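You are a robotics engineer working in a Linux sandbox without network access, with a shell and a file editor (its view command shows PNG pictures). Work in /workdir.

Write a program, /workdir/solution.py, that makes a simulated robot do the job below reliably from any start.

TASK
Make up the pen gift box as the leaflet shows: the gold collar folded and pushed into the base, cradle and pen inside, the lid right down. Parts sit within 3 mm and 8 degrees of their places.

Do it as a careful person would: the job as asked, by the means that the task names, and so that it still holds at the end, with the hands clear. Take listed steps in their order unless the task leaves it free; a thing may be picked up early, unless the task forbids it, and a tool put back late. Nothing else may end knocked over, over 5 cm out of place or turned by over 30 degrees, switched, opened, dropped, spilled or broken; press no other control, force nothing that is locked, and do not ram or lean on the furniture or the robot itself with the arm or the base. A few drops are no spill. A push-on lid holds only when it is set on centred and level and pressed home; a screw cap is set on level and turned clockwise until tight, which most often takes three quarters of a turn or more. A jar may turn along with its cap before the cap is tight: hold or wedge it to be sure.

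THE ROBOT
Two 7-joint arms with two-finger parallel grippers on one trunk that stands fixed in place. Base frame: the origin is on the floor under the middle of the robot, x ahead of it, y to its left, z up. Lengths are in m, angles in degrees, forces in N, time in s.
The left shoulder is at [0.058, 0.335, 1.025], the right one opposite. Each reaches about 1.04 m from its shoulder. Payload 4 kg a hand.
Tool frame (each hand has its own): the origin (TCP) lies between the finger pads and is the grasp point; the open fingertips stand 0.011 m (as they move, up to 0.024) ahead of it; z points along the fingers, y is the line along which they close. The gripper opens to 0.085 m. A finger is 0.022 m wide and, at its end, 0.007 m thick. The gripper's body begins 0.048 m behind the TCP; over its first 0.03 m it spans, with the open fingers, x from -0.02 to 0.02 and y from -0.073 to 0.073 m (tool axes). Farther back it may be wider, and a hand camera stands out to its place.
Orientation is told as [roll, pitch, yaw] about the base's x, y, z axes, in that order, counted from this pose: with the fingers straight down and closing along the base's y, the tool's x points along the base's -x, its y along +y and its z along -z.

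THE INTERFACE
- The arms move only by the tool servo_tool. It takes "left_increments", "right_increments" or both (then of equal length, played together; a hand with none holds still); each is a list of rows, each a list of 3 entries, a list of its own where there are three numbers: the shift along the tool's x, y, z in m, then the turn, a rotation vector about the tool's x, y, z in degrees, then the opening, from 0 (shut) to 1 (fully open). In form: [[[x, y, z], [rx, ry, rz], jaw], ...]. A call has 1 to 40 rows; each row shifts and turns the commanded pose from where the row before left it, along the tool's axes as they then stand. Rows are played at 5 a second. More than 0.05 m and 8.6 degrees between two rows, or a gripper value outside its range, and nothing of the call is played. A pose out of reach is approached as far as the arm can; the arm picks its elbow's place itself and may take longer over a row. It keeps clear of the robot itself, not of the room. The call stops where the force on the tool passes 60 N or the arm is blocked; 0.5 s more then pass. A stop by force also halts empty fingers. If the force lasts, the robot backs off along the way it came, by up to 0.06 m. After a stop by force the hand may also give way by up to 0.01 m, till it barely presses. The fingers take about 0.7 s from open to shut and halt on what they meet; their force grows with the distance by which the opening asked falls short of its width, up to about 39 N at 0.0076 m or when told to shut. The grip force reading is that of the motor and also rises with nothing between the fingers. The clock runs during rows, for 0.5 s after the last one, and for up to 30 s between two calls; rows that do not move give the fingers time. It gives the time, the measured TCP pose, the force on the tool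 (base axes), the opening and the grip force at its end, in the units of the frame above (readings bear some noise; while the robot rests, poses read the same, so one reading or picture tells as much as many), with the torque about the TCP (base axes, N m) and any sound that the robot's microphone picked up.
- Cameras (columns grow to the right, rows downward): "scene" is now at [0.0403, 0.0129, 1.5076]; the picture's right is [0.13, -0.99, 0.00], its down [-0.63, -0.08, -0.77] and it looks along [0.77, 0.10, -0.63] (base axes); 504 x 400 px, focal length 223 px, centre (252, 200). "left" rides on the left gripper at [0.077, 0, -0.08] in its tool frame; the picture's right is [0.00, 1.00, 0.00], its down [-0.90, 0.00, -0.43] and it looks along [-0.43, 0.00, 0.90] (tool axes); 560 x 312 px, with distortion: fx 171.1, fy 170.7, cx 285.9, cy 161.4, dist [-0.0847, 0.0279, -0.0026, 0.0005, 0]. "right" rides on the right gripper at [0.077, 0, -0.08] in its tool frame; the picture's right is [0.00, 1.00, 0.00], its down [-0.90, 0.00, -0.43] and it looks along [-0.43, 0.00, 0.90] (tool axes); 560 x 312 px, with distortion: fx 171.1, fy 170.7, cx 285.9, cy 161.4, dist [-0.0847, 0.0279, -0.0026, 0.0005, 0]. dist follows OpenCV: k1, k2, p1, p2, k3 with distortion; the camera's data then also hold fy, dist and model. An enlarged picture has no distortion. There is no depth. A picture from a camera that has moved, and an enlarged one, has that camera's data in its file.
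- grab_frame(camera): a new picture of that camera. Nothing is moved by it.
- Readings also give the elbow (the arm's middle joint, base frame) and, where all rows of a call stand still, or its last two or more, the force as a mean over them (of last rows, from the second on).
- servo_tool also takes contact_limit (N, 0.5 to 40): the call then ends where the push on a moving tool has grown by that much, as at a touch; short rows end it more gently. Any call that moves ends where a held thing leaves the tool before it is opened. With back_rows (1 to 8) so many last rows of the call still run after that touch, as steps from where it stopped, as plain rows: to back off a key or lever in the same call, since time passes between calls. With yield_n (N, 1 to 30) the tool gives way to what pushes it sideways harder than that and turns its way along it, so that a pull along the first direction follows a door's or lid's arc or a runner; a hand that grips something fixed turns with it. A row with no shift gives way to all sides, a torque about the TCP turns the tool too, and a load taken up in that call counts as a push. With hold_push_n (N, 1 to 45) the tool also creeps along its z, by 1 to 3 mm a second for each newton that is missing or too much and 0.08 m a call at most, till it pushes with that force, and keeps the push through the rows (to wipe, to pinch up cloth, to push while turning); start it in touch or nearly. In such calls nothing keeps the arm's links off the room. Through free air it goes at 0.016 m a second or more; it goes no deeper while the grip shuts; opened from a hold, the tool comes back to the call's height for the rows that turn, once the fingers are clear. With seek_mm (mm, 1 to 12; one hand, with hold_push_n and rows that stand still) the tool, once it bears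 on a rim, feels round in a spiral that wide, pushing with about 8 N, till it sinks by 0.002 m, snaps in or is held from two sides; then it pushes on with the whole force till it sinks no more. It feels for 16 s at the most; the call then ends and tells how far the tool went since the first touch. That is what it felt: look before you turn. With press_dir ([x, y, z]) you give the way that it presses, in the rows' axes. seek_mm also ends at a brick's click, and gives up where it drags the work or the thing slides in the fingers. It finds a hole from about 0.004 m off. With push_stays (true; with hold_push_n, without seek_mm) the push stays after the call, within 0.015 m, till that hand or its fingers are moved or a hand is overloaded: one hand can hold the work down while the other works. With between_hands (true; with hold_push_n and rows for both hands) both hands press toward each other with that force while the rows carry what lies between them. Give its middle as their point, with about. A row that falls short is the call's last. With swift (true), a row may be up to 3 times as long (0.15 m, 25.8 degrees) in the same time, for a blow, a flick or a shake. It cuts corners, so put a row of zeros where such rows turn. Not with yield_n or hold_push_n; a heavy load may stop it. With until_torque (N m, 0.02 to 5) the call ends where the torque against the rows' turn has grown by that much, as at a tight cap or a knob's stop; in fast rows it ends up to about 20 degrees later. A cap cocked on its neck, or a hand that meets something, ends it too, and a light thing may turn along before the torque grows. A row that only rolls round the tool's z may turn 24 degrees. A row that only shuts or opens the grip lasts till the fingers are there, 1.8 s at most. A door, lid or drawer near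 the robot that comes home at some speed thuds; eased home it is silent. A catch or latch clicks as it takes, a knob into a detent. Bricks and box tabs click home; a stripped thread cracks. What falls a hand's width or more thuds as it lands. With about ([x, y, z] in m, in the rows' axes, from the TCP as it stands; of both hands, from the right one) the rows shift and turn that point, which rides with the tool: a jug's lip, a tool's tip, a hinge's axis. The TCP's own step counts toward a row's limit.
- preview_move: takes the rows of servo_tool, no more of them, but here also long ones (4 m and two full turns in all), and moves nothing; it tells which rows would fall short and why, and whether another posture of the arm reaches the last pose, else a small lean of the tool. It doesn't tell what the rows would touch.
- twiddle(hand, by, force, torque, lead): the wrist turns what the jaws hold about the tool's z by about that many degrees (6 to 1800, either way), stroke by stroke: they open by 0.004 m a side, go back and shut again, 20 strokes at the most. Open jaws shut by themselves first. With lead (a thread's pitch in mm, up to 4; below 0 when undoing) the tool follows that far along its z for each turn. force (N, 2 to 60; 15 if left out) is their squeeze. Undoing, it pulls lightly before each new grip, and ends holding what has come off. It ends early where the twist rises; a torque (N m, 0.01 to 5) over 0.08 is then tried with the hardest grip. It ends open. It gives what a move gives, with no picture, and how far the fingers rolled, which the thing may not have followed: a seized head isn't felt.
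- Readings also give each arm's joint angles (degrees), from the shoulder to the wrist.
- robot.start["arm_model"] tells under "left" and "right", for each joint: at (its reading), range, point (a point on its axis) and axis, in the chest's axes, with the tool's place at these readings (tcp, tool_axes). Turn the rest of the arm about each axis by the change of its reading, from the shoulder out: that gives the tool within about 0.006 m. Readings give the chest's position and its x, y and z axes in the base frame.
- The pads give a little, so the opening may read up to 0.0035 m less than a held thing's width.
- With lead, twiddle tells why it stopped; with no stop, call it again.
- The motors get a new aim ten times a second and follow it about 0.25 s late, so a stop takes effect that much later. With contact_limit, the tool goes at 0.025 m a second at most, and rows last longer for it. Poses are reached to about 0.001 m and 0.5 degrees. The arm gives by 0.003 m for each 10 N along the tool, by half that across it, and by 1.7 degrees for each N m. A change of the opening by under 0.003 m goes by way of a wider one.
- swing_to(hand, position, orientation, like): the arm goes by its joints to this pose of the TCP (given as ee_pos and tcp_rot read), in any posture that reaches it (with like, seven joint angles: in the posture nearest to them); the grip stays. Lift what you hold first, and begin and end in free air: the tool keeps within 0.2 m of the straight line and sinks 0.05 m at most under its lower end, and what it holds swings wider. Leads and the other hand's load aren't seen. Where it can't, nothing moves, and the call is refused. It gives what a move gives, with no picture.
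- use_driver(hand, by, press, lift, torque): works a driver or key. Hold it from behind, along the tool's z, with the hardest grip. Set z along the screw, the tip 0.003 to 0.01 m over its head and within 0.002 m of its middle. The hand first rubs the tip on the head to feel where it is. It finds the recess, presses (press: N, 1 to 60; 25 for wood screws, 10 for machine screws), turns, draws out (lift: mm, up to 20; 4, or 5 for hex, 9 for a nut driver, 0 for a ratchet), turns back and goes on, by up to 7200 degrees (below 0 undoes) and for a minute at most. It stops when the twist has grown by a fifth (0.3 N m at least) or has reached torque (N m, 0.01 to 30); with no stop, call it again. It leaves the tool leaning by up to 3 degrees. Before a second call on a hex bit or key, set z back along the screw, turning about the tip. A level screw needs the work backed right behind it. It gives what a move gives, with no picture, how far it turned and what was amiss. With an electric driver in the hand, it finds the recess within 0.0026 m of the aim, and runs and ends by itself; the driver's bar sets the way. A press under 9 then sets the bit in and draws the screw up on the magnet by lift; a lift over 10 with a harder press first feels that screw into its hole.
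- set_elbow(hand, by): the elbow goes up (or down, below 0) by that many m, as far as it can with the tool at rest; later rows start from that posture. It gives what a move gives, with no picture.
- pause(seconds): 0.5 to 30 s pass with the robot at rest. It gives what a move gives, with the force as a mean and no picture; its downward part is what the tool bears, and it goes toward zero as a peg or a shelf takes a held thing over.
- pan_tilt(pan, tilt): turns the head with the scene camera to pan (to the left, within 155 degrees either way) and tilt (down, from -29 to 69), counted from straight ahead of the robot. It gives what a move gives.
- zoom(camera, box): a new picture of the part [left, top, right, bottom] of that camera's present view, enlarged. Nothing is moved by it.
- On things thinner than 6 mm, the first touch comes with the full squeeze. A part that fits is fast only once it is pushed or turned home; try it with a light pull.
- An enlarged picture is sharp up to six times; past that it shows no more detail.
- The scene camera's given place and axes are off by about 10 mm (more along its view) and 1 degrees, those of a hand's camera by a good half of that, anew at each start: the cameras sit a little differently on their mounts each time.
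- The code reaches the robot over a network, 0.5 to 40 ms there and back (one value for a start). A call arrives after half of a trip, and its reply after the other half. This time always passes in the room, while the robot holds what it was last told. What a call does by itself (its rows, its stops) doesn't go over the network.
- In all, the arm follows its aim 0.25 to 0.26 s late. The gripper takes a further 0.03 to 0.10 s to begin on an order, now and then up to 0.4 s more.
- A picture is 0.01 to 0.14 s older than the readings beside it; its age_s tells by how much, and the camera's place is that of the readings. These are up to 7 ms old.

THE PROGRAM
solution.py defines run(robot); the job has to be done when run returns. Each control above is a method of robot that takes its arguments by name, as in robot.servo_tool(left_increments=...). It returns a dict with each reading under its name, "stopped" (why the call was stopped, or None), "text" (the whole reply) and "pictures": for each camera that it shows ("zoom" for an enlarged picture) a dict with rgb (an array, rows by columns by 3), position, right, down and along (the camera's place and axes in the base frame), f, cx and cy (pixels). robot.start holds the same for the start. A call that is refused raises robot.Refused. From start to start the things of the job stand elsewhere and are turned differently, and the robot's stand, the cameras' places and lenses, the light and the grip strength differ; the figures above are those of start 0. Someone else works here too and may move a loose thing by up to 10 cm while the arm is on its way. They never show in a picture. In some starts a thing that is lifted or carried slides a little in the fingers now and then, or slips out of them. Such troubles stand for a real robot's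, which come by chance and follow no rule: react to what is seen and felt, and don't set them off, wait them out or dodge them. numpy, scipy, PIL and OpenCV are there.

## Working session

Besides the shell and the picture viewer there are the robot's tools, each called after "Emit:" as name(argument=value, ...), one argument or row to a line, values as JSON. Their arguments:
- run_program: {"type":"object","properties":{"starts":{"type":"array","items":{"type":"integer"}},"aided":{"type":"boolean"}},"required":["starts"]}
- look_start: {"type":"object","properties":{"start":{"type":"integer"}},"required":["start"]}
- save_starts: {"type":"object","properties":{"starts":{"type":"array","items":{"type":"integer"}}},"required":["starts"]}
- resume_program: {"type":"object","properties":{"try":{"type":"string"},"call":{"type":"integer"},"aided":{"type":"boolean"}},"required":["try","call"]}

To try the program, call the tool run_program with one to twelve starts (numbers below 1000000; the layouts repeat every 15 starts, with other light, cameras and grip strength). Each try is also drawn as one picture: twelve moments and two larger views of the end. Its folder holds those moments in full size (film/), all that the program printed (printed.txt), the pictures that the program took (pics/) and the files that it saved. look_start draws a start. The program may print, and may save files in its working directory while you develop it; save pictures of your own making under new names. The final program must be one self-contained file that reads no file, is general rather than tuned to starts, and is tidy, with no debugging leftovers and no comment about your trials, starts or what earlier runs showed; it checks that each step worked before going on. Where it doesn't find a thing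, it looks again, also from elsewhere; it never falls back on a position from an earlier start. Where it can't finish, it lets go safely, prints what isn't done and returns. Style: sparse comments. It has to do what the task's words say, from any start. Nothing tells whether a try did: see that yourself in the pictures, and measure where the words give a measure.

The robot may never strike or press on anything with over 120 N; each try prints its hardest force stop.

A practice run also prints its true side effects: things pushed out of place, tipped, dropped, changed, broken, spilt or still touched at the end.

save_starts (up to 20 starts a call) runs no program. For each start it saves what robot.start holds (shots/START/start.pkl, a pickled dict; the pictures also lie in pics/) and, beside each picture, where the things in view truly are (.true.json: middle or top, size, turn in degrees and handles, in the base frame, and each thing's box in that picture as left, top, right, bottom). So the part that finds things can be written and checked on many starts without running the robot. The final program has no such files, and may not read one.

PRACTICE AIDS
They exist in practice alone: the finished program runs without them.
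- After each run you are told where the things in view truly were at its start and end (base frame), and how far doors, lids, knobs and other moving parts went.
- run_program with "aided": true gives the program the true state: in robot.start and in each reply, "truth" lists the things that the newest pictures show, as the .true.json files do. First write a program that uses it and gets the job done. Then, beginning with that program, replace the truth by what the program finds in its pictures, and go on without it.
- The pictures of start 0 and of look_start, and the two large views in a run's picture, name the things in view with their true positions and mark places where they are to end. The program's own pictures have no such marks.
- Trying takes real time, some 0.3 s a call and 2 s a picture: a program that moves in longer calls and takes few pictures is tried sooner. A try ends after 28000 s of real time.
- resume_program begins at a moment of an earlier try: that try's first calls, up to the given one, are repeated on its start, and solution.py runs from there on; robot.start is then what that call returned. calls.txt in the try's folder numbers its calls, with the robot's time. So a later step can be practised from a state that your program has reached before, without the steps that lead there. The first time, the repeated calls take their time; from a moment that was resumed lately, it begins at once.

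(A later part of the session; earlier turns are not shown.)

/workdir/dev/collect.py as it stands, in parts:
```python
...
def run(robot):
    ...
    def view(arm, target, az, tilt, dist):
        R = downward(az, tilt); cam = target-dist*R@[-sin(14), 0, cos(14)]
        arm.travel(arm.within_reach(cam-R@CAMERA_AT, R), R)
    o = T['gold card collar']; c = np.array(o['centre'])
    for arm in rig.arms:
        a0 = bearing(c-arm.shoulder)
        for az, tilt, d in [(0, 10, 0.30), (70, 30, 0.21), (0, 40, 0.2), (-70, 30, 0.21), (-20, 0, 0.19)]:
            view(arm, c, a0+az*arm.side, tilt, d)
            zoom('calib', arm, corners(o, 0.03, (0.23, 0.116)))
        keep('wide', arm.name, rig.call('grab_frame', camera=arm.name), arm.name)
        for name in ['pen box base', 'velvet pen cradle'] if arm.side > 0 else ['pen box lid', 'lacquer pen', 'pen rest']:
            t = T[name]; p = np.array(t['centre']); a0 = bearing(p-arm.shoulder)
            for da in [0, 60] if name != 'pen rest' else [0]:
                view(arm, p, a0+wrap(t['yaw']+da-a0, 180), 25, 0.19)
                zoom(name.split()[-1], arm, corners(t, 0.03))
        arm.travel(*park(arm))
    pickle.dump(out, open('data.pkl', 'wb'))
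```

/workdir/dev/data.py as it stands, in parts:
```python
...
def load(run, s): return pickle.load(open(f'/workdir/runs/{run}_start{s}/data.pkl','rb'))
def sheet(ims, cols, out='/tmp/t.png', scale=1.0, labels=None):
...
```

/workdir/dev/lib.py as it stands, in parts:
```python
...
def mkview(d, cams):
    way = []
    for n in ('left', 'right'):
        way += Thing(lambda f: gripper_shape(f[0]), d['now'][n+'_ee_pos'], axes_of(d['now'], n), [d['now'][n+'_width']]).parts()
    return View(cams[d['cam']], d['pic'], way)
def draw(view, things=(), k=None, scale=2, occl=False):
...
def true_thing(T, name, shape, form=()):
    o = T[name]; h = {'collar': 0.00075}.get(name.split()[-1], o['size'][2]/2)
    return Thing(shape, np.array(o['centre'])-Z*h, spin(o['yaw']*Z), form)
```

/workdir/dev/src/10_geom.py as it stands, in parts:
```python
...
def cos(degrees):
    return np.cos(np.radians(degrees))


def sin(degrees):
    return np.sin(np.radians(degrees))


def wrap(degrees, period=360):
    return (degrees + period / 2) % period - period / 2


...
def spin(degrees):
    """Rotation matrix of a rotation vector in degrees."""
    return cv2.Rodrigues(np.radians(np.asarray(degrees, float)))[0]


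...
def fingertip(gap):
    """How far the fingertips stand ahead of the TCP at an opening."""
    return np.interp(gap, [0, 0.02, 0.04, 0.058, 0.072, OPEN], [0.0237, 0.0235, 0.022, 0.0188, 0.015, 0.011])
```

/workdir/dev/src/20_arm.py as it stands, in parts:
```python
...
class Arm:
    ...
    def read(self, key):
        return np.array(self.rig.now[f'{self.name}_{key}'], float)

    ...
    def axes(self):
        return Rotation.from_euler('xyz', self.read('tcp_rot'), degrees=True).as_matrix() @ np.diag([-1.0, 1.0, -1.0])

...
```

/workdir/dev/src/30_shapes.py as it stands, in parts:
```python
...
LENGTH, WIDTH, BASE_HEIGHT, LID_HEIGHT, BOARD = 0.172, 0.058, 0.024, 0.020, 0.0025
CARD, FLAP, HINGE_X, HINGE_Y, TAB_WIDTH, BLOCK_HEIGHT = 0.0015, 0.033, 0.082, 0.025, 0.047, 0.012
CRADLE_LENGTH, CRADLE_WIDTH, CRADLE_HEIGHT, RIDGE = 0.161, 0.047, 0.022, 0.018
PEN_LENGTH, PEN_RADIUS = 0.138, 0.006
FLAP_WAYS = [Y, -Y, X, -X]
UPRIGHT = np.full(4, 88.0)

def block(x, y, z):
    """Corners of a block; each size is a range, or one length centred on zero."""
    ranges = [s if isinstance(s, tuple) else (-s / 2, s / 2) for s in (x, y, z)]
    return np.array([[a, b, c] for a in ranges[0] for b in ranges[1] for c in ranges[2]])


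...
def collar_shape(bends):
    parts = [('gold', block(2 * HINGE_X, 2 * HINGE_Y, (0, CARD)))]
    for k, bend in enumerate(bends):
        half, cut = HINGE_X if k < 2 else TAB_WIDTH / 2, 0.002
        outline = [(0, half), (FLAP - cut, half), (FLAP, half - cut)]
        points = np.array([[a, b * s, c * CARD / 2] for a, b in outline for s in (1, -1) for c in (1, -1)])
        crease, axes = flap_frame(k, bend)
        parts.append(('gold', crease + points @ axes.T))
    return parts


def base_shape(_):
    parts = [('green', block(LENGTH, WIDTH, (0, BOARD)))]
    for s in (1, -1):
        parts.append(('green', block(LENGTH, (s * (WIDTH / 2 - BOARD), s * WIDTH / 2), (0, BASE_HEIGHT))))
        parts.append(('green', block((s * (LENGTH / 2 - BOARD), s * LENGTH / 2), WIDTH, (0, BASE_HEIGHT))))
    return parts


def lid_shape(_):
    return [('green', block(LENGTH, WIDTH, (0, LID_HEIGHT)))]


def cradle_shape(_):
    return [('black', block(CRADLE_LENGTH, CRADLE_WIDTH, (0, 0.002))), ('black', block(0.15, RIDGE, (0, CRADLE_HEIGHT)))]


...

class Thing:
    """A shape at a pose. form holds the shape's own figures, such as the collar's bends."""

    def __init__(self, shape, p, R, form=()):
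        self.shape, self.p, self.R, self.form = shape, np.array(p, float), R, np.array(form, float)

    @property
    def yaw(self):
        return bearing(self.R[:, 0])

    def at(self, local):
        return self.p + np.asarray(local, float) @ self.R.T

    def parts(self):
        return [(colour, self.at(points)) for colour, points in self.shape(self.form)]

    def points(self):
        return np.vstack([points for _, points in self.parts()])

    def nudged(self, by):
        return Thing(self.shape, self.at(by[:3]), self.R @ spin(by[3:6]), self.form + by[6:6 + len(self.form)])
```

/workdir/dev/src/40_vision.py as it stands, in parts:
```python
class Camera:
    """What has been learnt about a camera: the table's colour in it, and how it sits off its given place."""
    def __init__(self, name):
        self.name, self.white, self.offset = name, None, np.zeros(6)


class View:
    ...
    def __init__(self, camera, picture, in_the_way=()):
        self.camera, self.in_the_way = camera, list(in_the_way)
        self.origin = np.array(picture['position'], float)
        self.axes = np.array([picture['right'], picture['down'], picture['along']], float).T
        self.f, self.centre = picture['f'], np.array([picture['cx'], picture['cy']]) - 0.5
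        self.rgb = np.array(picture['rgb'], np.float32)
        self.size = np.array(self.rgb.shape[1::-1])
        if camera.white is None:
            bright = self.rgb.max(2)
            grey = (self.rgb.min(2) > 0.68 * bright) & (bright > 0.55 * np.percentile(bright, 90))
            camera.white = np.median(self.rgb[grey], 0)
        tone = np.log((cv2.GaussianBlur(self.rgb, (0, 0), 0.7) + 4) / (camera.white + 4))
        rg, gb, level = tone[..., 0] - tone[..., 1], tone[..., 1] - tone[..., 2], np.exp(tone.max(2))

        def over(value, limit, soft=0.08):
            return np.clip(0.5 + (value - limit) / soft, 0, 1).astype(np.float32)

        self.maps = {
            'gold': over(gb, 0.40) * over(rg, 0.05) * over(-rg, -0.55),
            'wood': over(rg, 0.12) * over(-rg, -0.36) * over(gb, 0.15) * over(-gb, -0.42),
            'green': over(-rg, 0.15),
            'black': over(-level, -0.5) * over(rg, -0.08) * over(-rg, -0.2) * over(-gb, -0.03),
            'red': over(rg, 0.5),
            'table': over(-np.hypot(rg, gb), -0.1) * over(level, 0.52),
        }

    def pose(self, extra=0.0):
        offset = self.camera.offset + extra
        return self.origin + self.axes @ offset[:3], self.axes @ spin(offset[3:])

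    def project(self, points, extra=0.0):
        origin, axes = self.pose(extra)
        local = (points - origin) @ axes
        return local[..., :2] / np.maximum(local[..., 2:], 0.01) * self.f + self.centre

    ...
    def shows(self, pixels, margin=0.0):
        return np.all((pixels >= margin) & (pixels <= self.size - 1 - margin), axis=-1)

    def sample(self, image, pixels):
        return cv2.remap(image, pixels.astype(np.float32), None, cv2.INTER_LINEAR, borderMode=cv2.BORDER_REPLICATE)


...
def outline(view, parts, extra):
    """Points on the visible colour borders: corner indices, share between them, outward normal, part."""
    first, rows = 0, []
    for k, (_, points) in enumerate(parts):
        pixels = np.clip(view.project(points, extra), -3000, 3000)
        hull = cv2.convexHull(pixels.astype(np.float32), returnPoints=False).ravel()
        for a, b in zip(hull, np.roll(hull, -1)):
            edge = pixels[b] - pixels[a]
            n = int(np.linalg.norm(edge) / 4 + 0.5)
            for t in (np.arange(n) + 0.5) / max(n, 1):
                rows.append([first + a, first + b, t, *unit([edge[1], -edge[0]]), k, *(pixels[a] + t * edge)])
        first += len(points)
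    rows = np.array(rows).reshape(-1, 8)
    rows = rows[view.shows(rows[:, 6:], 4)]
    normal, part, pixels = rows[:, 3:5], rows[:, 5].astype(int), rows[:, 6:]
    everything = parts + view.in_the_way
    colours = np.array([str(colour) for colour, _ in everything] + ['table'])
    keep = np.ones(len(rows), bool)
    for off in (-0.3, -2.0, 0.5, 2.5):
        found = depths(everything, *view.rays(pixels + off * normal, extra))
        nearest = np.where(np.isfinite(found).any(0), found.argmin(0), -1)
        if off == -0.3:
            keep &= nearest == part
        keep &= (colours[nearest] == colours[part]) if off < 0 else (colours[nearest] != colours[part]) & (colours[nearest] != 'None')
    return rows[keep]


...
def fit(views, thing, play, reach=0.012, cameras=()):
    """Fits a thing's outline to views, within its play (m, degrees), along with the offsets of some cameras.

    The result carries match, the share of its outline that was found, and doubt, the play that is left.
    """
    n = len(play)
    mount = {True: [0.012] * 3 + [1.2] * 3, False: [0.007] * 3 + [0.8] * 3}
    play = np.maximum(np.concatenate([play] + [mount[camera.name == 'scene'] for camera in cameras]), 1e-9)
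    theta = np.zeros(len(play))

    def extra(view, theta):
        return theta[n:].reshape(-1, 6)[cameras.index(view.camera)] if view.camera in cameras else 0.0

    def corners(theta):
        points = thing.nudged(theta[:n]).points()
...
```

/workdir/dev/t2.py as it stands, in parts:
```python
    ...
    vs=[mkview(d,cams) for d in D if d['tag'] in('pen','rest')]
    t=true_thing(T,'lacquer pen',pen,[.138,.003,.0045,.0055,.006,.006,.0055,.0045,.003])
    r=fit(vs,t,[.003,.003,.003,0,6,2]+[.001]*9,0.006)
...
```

View /tmp/t.png

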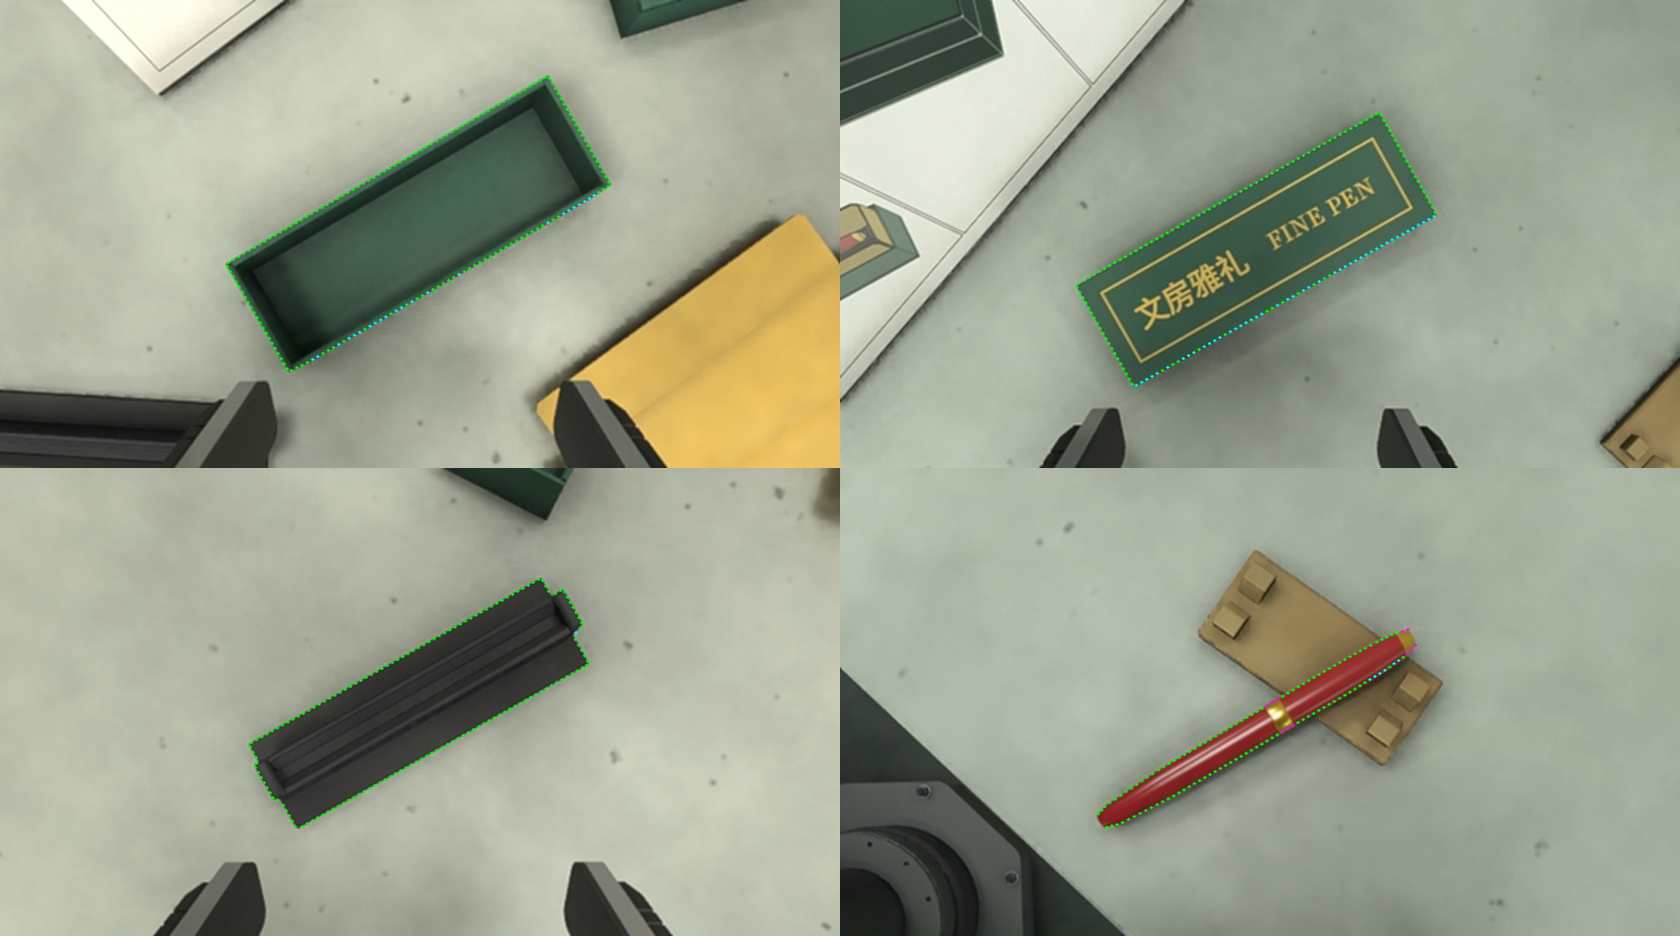

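```bash
cd /workdir; python3 - <<'EOF'
import re
p='dev/src/40_vision.py'; s=open(p).read()
s=s.replace("name, None, np.zeros(6)","name, None, np.zeros(7)")
s=s.replace("""        return self.origin + self.axes @ offset[:3], self.axes @ spin(offset[3:])
""","""        return self.origin + self.axes @ offset[:3], self.axes @ spin(offset[3:6]), self.f * (1 + offset[6])
""")
s=s.replace("""        origin, axes = self.pose(extra)
        local = (points - origin) @ axes
        return local[..., :2] / np.maximum(local[..., 2:], 0.01) * self.f + self.centre""","""        origin, axes, f = self.pose(extra)
        local = (points - origin) @ axes
        return local[..., :2] / np.maximum(local[..., 2:], 0.01) * f + self.centre""")
s=s.replace("""        origin, axes = self.pose(extra)
        return origin, np.c_[(pixels - self.centre) / self.f,""","""        origin, axes, f = self.pose(extra)
        return origin, np.c_[(pixels - self.centre) / f,""")
s=s.replace("mount = {True: [0.012] * 3 + [1.2] * 3, False: [0.007] * 3 + [0.8] * 3}","mount = {True: [0.012] * 3 + [1.2] * 3 + [FS], False: [0.007] * 3 + [0.8] * 3 + [FS]}")
s=s.replace("reshape(-1, 6)","reshape(-1, 7)")
open(p,'w').write(s)
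p='dev/src/30_shapes.py'; s=open(p).read()
s=s.replace("half, cut = HINGE_X if k < 2 else TAB_WIDTH / 2, 0.002","half, cut = (HINGE_X if k < 2 else HINGE_Y) - 0.0012, 0.003")
s=s.replace("CARD, FLAP, HINGE_X, HINGE_Y, TAB_WIDTH, BLOCK_HEIGHT = 0.0015, 0.033, 0.082, 0.025, 0.047, 0.012","CARD, FLAP, HINGE_X, HINGE_Y, BLOCK_HEIGHT = 0.0015, 0.0332, 0.082, 0.025, 0.012")
s=s.replace("block(0.15, RIDGE","block(0.152, RIDGE")
open(p,'w').write(s)
EOF
cat > dev/t3.py <<'EOF'
from dev.lib import *
import dev.lib as L
for FS in (0,0.01):
  L.FS=FS; print('FS',FS)
  for s in [0,3,6,7,9,12,5,2]:
    D=load('012',s); cams={n:Camera(n) for n in ('scene','left','right')}; T=D[-1]['truth']
    views=[mkview(d,cams) for d in D if d['tag'] in('calib',)]
    t=true_thing(T,'gold card collar',collar_shape,[0]*4)
    cs=[cams['left'],cams['right']]
    r=fit(views,t,[.02,.02,.02,0,0,5]+[0]*4,0.022,cs)
    print(s,'z %.4f'%r.p[2],'match %.2f'%r.match,'rms %.2f'%np.sqrt(np.mean(r.dbg[2][r.dbg[2]<1.3]**2)),'f',[round(o[6]*100,2) for o in r.offsets],end=' ')
    for c,o in zip(cs,r.offsets): c.offset=o
    for tag,name,shape in [('base','pen box base',base_shape),('lid','pen box lid',lid_shape),('cradle','velvet pen cradle',cradle_shape)]:
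        vs=[mkview(d,cams) for d in D if d['tag'] in(tag,)]+views
        t=true_thing(T,name,shape); t.p[2]=0.74
        r=fit(vs,t,[.003,.003,.003,0,0,2],0.004)
        print('|',tag,(r.p-t.p)*1e3,'rms %.2f'%np.sqrt(np.mean(r.dbg[2][r.dbg[2]<1.3]**2)),end=' ')
    print()
EOF
python3 dev/t3.py
```

```text
FS 0
0 z 0.7520 match 1.00 rms 0.15 f [np.float64(0.0), np.float64(0.0)] | base [ 0.51 -0.5  -0.19] rms 0.43 | lid [ 0.02 -0.82 -0.66] rms 0.46 | cradle [ 0.17 -0.42  0.13] rms 0.25 
3 z 0.7520 match 1.00 rms 0.20 f [np.float64(-0.0), np.float64(0.0)] | base [ 0.45 -0.6  -0.11] rms 0.39 | lid [-0.46 -0.86 -0.25] rms 0.33 | cradle [-0.09  0.31  0.45] rms 0.41 
6 z 0.7521 match 1.00 rms 0.16 f [np.float64(-0.0), np.float64(0.0)] | base [-0.3  -0.23  0.44] rms 0.53 | lid [ 0.47  0.   -0.48] rms 0.55 | cradle [-0.69  0.37  0.08] rms 0.42 
7 z 0.7521 match 1.00 rms 0.19 f [np.float64(-0.0), np.float64(0.0)] | base [ 0.18 -0.42 -0.01] rms 0.36 | lid [-0.12 -0.23  0.09] rms 0.43 | cradle [-0.77  0.15  0.9 ] rms 0.36 
9 z 0.7514 match 0.99 rms 0.21 f [np.float64(0.0), np.float64(0.0)] | base [-0.31 -0.39 -0.37] rms 0.46 | lid [-0.19 -0.15 -1.01] rms 0.45 | cradle [-0.49 -0.45  0.21] rms 0.33 
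12 z 0.7518 match 1.00 rms 0.26 f [np.float64(-0.0), np.float64(-0.0)] | base [ 1.07 -0.   -1.21] rms 0.43 | lid [ 0.39  0.06 -0.39] rms 0.50 | cradle [-0.81  0.1   0.49] rms 0.49 
5 z 0.7525 match 1.00 rms 0.26 f [np.float64(0.0), np.float64(0.0)] | base [ 0.45 -0.71 -0.19] rms 0.50 | lid [-0.29 -0.13  0.38] rms 0.51 | cradle [-0.09 -0.37  0.81] rms 0.47 
2 z 0.7520 match 1.00 rms 0.27 f [np.float64(-0.0), np.float64(0.0)] | base [ 0.87 -0.43 -1.08] rms 0.47 | lid [-0.38 -0.74 -0.69] rms 0.38 | cradle [ 0.28  0.29 -0.37] rms 0.44 
FS 0.01
0 z 0.7520 match 1.00 rms 0.15 f [np.float64(0.02), np.float64(0.32)] | base [ 0.51 -0.51 -0.21] rms 0.43 | lid [ 0.01 -0.85 -0.6 ] rms 0.43 | cradle [ 0.17 -0.42  0.09] rms 0.24 
3 z 0.7520 match 1.00 rms 0.19 f [np.float64(-0.11), np.float64(0.29)] | base [ 0.45 -0.61 -0.11] rms 0.38 | lid [-0.46 -0.83 -0.18] rms 0.31 | cradle [-0.09  0.31  0.46] rms 0.42 
6 z 0.7521 match 1.00 rms 0.15 f [np.float64(-0.16), np.float64(0.42)] | base [-0.29 -0.23  0.42] rms 0.53 | lid [ 0.42 -0.   -0.46] rms 0.54 | cradle [-0.69  0.26  0.17] rms 0.42 
7 z 0.7521 match 1.00 rms 0.18 f [np.float64(-0.16), np.float64(0.25)] | base [ 0.19 -0.42 -0.04] rms 0.37 | lid [-0.13 -0.27  0.14] rms 0.45 | cradle [-0.73  0.15  0.86] rms 0.35 
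9 z 0.7514 match 0.99 rms 0.21 f [np.float64(0.13), np.float64(0.06)] | base [-0.31 -0.37 -0.35] rms 0.46 | lid [-0.19 -0.14 -1.  ] rms 0.45 | cradle [-0.52 -0.46  0.18] rms 0.34 
12 z 0.7518 match 1.00 rms 0.25 f [np.float64(-0.19), np.float64(-0.42)] | base [ 1.2   0.07 -1.31] rms 0.44 | lid [ 0.39  0.04 -0.3 ] rms 0.53 | cradle [-0.82  0.13  0.58] rms 0.53 
5 z 0.7524 match 1.00 rms 0.25 f [np.float64(0.2), np.float64(0.45)] | base [ 0.41 -0.75 -0.18] rms 0.49 | lid [-0.32 -0.2   0.22] rms 0.51 | cradle [-0.06 -0.35  0.67] rms 0.48 
2 z 0.7519 match 1.00 rms 0.27 f [np.float64(-0.1), np.float64(0.47)] | base [ 0.9  -0.43 -1.16] rms 0.49 | lid [-0.38 -0.73 -0.68] rms 0.41 | cradle [ 0.29  0.27 -0.4 ] rms 0.46 
```

```bash
cd /workdir/dev/src; df -h /workdir | tail -1; python3 - <<'EOF'
p='40_vision.py'; s=open(p).read()
s=s.replace("name, None, np.zeros(7)","name, None, np.zeros(6)")
s=s.replace(", self.axes @ spin(offset[3:6]), self.f * (1 + offset[6])",", self.axes @ spin(offset[3:])")
s=s.replace("origin, axes, f = ","origin, axes = ").replace("0.01) * f +","0.01) * self.f +").replace("self.centre) / f,","self.centre) / self.f,")
s=s.replace(" + [FS]","").replace("reshape(-1, 7)","reshape(-1, 6)")
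s=s.replace("""            'table': over(-np.hypot(rg, gb), -0.1) * over(level, 0.52),
        }
""","""            'table': over(-np.hypot(rg, gb), -0.1) * over(level, 0.52),
        }
        self.maps['pen'] = np.maximum(self.maps['red'], self.maps['gold'])
""")
a=s.index("    first, rows = 0, []"); b=s.index("    rows = rows[view.shows")
s=s[:a]+"""    first, rows = 0, []
    for k, (_, points) in enumerate(parts):
        pixels = np.clip(view.project(points, extra), -3000, 3000)
        a = cv2.convexHull(pixels.astype(np.float32), returnPoints=False).ravel()
        b = np.roll(a, -1)
        edge = pixels[b] - pixels[a]
        length = np.linalg.norm(edge, axis=1) + 1e-9
        along = np.arange(1.0, length.sum(), 3.5)
        i = np.searchsorted(np.cumsum(length), along)
        t = 1 - (np.cumsum(length)[i] - along) / length[i]
        normal = edge[i, ::-1] * [1, -1] / length[i, None]
        rows.append(np.c_[first + a[i], first + b[i], t, normal, np.full(len(i), k), pixels[a[i]] + t[:, None] * edge[i]])
        first += len(points)
    rows = np.vstack(rows)
"""+s[b:]
s+='''def level_grid(middle, half, cell):
    x, y = (np.arange(-h, h, cell) for h in half)
    return np.stack(np.broadcast_arrays(middle[0] + x[:, None], middle[1] + y, middle[2]), -1)


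def sightings(view, colours, length, width, grid, count=3):
    """The places and yaws on a level grid where a rectangle of these colours stands out best."""
    cell = grid[0, 1, 1] - grid[0, 0, 1]
    image = np.clip(sum(view.maps[colour] for colour in colours), 0, 1)
    for _, points in view.in_the_way:
        hull = cv2.convexHull(np.clip(view.project(points), -3000, 3000).astype(np.int32))
        cv2.fillConvexPoly(image, hull, 0.25)
    pixels = view.project(grid)
    plan = np.where(view.shows(pixels), view.sample(image, pixels), 0.25).astype(np.float32)
    reach = int((np.hypot(length, width) / 2 + 0.025) / cell)
    offsets = np.moveaxis(np.mgrid[-reach:reach + 1, -reach:reach + 1], 0, -1) * cell
    yaws, scores = np.arange(0, 180, 6), []
    for yaw in yaws:
        beyond = (np.abs(offsets @ spin(yaw * Z)[:2, :2]) - [length / 2, width / 2]).max(-1)
        inside, ring = beyond < 0, (beyond > 0.003) & (beyond < 0.018)
        kernel = inside / inside.sum() - 0.8 * ring / ring.sum()
        scores.append(cv2.filter2D(plan, -1, kernel.astype(np.float32), borderType=cv2.BORDER_CONSTANT))
    scores = np.array(scores)
    best, found = scores.max(0), []
    while len(found) < count and best.max() > 0.3:
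        i, j = np.unravel_index(best.argmax(), best.shape)
        found.append((grid[i, j].copy(), yaws[scores[:, i, j].argmax()]))
        best[np.linalg.norm(grid - grid[i, j], axis=-1) < 0.045] = 0
    return found


def cover(view, thing, colour, half, height):
    """Share of a level patch of the thing that has the colour."""
    patch = thing.at(level_grid([0, 0, height], half, 0.002))
    pixels = view.project(patch)
    seen = view.shows(pixels)
    return float(view.sample(view.maps[colour], pixels)[seen].mean()) if seen.any() else 0.0


'''
open(p,'w').write(s)

p='30_shapes.py'; s=open(p).read()
a=s.index("def lid_shape"); b=s.index("class Thing")
s=s[:a]+'''def box_shape(bends):
    return base_shape(()) + [(colour, points + Z * FLOOR) for colour, points in collar_shape(bends)]


def lid_shape(_):
    return [('green', block(LENGTH, WIDTH, (0, LID_HEIGHT)))]


def cradle_shape(_):
    return [('black', block(CRADLE_LENGTH, CRADLE_WIDTH, (0, 0.002))), ('black', block(0.152, RIDGE, (0, CRADLE_HEIGHT)))]


def pen_shape(_):
    rings = [(PEN_LENGTH / 2, 0.003), (0.063, 0.0046), (0.055, 0.0053), (0.04, 0.0058)]
    return [('pen', np.array([[s * x, r * cos(a), PEN_RADIUS + r * sin(a)]
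                              for x, r in rings for s in (1, -1) for a in range(0, 360, 30)]))]


def rest_shape(_):
    posts = [('wood', block((s * 0.032, s * 0.042), 0.028, (0, 0.01))) for s in (1, -1)]
    return [('wood', block(0.09, 0.04, (0, 0.004)))] + posts


def support_shape(_):
    return [('wood', block(0.14, 0.04, (0, BLOCK_HEIGHT)))]


def gripper_shape(gap):
    """The gripper in its tool frame, a little oversized."""
    inner, tip = gap[0] / 2 - 0.001, fingertip(gap[0]) + 0.0015
    parts = [(None, block(0.07, 0.09, (-0.085, -0.068)))]
    for s in (1, -1):
        parts.append((None, block(0.025, (s * inner, s * (inner + 0.011)), (tip - 0.042, tip))))
        knuckle = block(0.036, (s * (inner + 0.002), s * (inner + 0.026)), (tip - 0.052, tip - 0.036))
        parts.append((None, np.r_[knuckle, block(0.042, (s * 0.004, s * (0.052 + gap[0] / 4)), (-0.085, -0.07))]))
    return parts


'''+s[b:]
s=s.replace("UPRIGHT = np.full(4, 88.0)","UPRIGHT = np.full(4, 88.3)\nFLOOR, RIM = 0.0028, 0.0028 + CARD / 2 + FLAP")
open(p,'w').write(s)
EOF
cd /workdir; sed -i "s/Thing(lambda f: gripper_shape(f\[0\]),/Thing(gripper_shape,/" dev/lib.py
cat > dev/t4.py <<'EOF'
from dev.lib import *
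import time
ims=[]
K={'collar':(collar_shape,['gold'],.18,.116,.012,[0]*4,'gold card collar'),'base':(base_shape,['green'],.172,.058,.012,(),'pen box base'),'lid':(lid_shape,['green'],.172,.058,.01,(),'pen box lid'),
'cradle':(cradle_shape,['black'],.161,.047,.006,(),'velvet pen cradle'),'pen':(pen_shape,['red'],.138,.012,.006,(),'lacquer pen'),'rest':(rest_shape,['wood'],.09,.04,.004,(),'pen rest')}
for s in [0,3,6,7,9,12,5,2]:
    D=load('012',s); cams={n:Camera(n) for n in ('scene','left','right')}; T=D[-1]['truth']
    v=mkview(D[1],cams); t0=time.time()
    p,yaw=sightings(v,['gold'],.18,.116,level_grid([.72,0,.753],[.26,.6],.003))[0]
    t=true_thing(T,'gold card collar',collar_shape,[0]*4)
    cams['scene'].offset[:3]=v.axes.T@(t.p-p)
    r=fit([v],t,[0]*10,0.015,[cams['scene']]); cams['scene'].offset=r.offsets[0]
    print(s,'shift',(t.p-p)*1e3,'match %.2f'%r.match)
    th=[]
    for n,(shape,col,L,W,h,form,name) in K.items():
        tt=true_thing(T,name,shape,form); line='   '+n
        for p,yaw in sightings(v,col,L,W,level_grid([.72,0,.74+h],[.26,.6],.003),4):
            r=fit([v],Thing(shape,[*p[:2],.752 if n=='collar' else .74],spin(yaw*Z),form),[.01,.01,.002,0,0,8]+[0]*len(form),0.012)
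            e=(r.p-tt.p)*1e3
            line+=' | %s m%.2f g%.2f'%('err(%.0f,%.0f,%.0f)'%(e[0],e[1],wrap(r.yaw-tt.yaw,180)) if np.hypot(*e[:2])<20 else '(%.2f,%.2f)'%tuple(r.p[:2]),r.match,cover(v,r,'green',[.065,.015],.02))
            if r.match>.6: th.append(r)
        print(line)
    print('   %.1fs'%(time.time()-t0))
    g=v.project(level_grid([.72,0,.74],[.3,.6],.002)); ims.append(np.repeat((v.sample(v.maps['table'],g)*255).astype(np.uint8)[::-1,::-1,None],3,2))
    if s==9: extra=[draw(mkview(d,cams),occl=True,scale=1) for d in D if d['tag']=='calib'][4:5]
sheet(ims+extra,3,scale=0.85)
EOF
python3 dev/t4.py
```

```text
/dev/vda        252G  1.6G   80G   2% /
0 shift [29.   27.   -0.75] match 0.98
   collar | err(0,-0,-0) m0.98 g0.00 | (0.63,0.13) m0.39 g0.00 | (0.61,0.04) m0.29 g0.00 | (0.64,0.18) m0.26 g0.00
   base | err(-0,-2,-0) m0.96 g1.00 | (0.85,0.11) m0.52 g0.81 | (0.76,0.12) m0.51 g0.91 | (0.85,-0.25) m0.60 g0.51
   lid | (0.80,0.12) m0.98 g1.00 | (0.76,0.12) m0.52 g0.95 | (0.85,0.11) m0.52 g0.78 | err(2,-5,1) m0.72 g0.51
   cradle | err(-3,-4,0) m0.98 g0.00 | (0.78,0.35) m0.58 g0.00 | (0.70,0.41) m0.51 g0.00 | (0.81,0.33) m0.36 g0.00
   pen | err(6,-7,-0) m0.89 g0.00 | (0.54,-0.06) m0.59 g0.00 | (0.60,-0.13) m0.51 g0.00
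   rest | err(2,-3,1) m0.97 g0.00 | (0.65,-0.25) m0.35 g0.00 | (0.65,-0.16) m0.32 g0.00
   1.6s
3 shift [-4.   17.   -0.75] match 0.97
   collar | err(0,-0,-0) m0.96 g0.00 | (0.69,-0.01) m0.39 g0.00 | (0.67,-0.10) m0.31 g0.00 | (0.70,0.04) m0.24 g0.00
   base | err(1,-1,-0) m0.98 g1.00 | (0.86,-0.03) m0.58 g0.82 | (0.81,0.05) m0.57 g0.88 | (0.79,-0.30) m0.55 g0.49
   lid | (0.83,0.01) m1.00 g1.00 | (0.81,0.05) m0.56 g0.89 | (0.86,-0.03) m0.58 g0.80 | err(0,-1,-1) m0.58 g0.48
   cradle | err(-1,-2,-1) m0.91 g0.00 | (0.74,0.33) m0.57 g0.00 | (0.79,0.26) m0.55 g0.00 | (0.72,0.37) m0.34 g0.00
   pen | err(3,2,0) m0.71 g0.00 | (0.57,-0.24) m0.50 g0.00 | (0.57,-0.15) m0.44 g0.00 | (0.58,-0.29) m0.35 g0.00
   rest | err(-0,1,-3) m0.42 g0.00
   1.6s
6 shift [-21.   -21.    -0.75] match 0.93
   collar | err(0,-0,0) m0.95 g0.00 | (0.60,0.22) m0.43 g0.00 | (0.62,0.13) m0.32 g0.00 | (0.59,0.26) m0.26 g0.00
   base | (0.90,-0.57) m0.27 g1.00 | (0.72,-0.57) m0.31 g1.00 | (0.85,-0.57) m0.21 g1.00 | (0.77,-0.57) m0.35 g1.00
   lid | (0.89,-0.57) m0.33 g1.00 | (0.72,-0.57) m0.30 g1.00 | (0.82,-0.57) m0.32 g1.00 | (0.77,-0.57) m0.32 g1.00
   cradle | err(1,3,0) m0.98 g0.00 | (0.71,0.34) m0.62 g0.00 | (0.70,0.43) m0.53 g0.00 | (0.71,0.29) m0.40 g0.00
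   pen | err(0,-0,-1) m0.65 g0.00 | (0.60,-0.02) m0.36 g0.00
   rest | err(2,-0,0) m0.77 g0.00 | (0.65,-0.14) m0.30 g0.00 | (0.65,-0.05) m0.27 g0.00
   1.6s
7 shift [ 30.   -13.    -0.75] match 0.83
   collar | err(1,1,0) m0.79 g0.00 | (0.65,-0.10) m0.34 g0.00 | (0.63,-0.01) m0.27 g0.00 | (0.65,-0.14) m0.17 g0.00
   base | err(-4,-1,0) m0.81 g1.00 | (0.84,-0.19) m0.48 g0.56 | (0.78,0.08) m0.55 g0.80 | (0.78,-0.01) m0.58 g0.79
   lid | (0.78,0.04) m0.87 g1.00 | err(-7,-0,-1) m0.69 g0.57 | (0.78,0.08) m0.54 g0.80 | (0.78,-0.01) m0.52 g0.79
   cradle | err(-2,-5,-0) m0.87 g0.00 | (0.73,0.18) m0.55 g0.00 | (0.78,0.26) m0.53 g0.00 | (0.71,0.14) m0.33 g0.00
   pen | err(3,3,-0) m1.00 g0.00 | (0.64,-0.33) m0.63 g0.00 | (0.55,-0.30) m0.58 g0.00
   rest | err(-1,4,-3) m0.75 g0.00 | (0.63,-0.27) m0.38 g0.00
   1.6s
9 shift [-14.    15.    -0.75] match 1.00
   collar | err(-0,-0,0) m1.00 g0.00 | (0.67,0.13) m0.42 g0.00 | (0.65,0.04) m0.34 g0.00 | (0.68,0.18) m0.25 g0.00
   base | err(4,-1,1) m1.00 g1.00 | (0.79,-0.25) m0.65 g0.33 | (0.85,0.04) m0.53 g0.82 | (0.80,-0.04) m0.52 g0.86
   lid | (0.83,-0.00) m1.00 g1.00 | err(6,-7,1) m0.58 g0.33 | (0.85,0.04) m0.57 g0.81 | (0.80,-0.04) m0.54 g0.87
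   cradle | err(-1,3,0) m0.89 g0.00 | (0.74,0.29) m0.44 g0.00 | (0.82,0.34) m0.50 g0.00 | (0.70,0.27) m0.24 g0.00
   pen | err(10,-4,-2) m0.87 g0.00 | (0.57,-0.14) m0.55 g0.00 | (0.67,-0.12) m0.50 g0.00
   rest | err(3,-2,0) m0.77 g0.00 | (0.64,-0.06) m0.39 g0.00
   1.6s
12 shift [ 9.    8.   -0.75] match 0.91
   collar | err(0,-1,-0) m0.79 g0.00 | (0.60,0.10) m0.43 g0.00 | (0.61,0.01) m0.31 g0.00 | (0.59,0.15) m0.25 g0.00
   base | err(3,-2,-0) m1.00 g1.00 | (0.86,-0.04) m0.53 g0.81 | (0.78,-0.01) m0.50 g0.94 | (0.76,-0.25) m0.69 g0.49
   lid | (0.82,-0.02) m0.98 g1.00 | (0.86,-0.04) m0.51 g0.81 | (0.78,-0.01) m0.50 g0.94 | err(2,-4,-0) m0.68 g0.49
   cradle | err(1,1,0) m0.95 g0.00 | (0.79,0.18) m0.55 g0.00 | (0.86,0.13) m0.58 g0.00 | (0.75,0.21) m0.36 g0.00
   pen | err(6,-7,1) m0.83 g0.00 | (0.64,-0.20) m0.53 g0.01 | (0.55,-0.16) m0.47 g0.00
   rest | err(1,-5,-1) m0.77 g0.00 | (0.64,-0.14) m0.43 g0.00
   1.6s
5 shift [  1.   -12.    -0.75] match 0.97
   collar | err(0,0,0) m0.97 g0.00 | (0.64,0.04) m0.42 g0.00 | (0.64,0.13) m0.33 g0.00 | (0.64,-0.01) m0.27 g0.00
   base | err(3,1,1) m0.98 g1.00 | (0.78,0.07) m0.59 g1.00 | (0.87,0.08) m0.49 g0.76 | (0.84,-0.24) m0.65 g0.52
   lid | (0.82,0.08) m0.79 g1.00 | (0.78,0.07) m0.55 g1.00 | (0.87,0.08) m0.53 g0.74 | err(4,1,0) m0.85 g0.52
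   cradle | err(-2,1,1) m0.96 g0.00 | (0.75,0.36) m0.52 g0.00 | (0.69,0.29) m0.48 g0.00 | (0.77,0.40) m0.31 g0.00
   pen | err(3,-1,1) m0.81 g0.00 | (0.54,-0.24) m0.53 g0.00 | (0.55,-0.15) m0.40 g0.00
   rest | err(3,-1,0) m1.00 g0.00 | (0.63,-0.17) m0.35 g0.00 | (0.61,-0.08) m0.31 g0.00
   1.6s
2 shift [-3.    8.   -0.75] match 0.96
   collar | err(-0,-0,-0) m0.96 g0.00 | (0.66,0.14) m0.40 g0.00 | (0.67,0.06) m0.34 g0.00 | (0.66,0.19) m0.25 g0.00
   base | err(1,-1,1) m0.95 g1.00 | (0.90,0.14) m0.55 g0.87 | (0.85,-0.01) m0.83 g0.60 | (0.81,0.16) m0.48 g0.91
   lid | (0.86,0.15) m1.00 g1.00 | (0.90,0.14) m0.50 g0.84 | err(0,-1,0) m0.76 g0.60 | (0.81,0.16) m0.49 g0.93
   cradle | err(0,-0,0) m0.95 g0.00 | (0.79,0.35) m0.54 g0.00 | (0.74,0.28) m0.53 g0.00 | (0.81,0.39) m0.36 g0.00
   pen | err(1,3,-1) m0.60 g0.00 | (0.68,-0.07) m0.35 g0.00 | (0.64,-0.16) m0.47 g0.00
   rest | err(1,-1,-0) m1.00 g0.00 | (0.70,-0.20) m0.31 g0.00 | (0.70,-0.10) m0.23 g0.00
   1.6s
```

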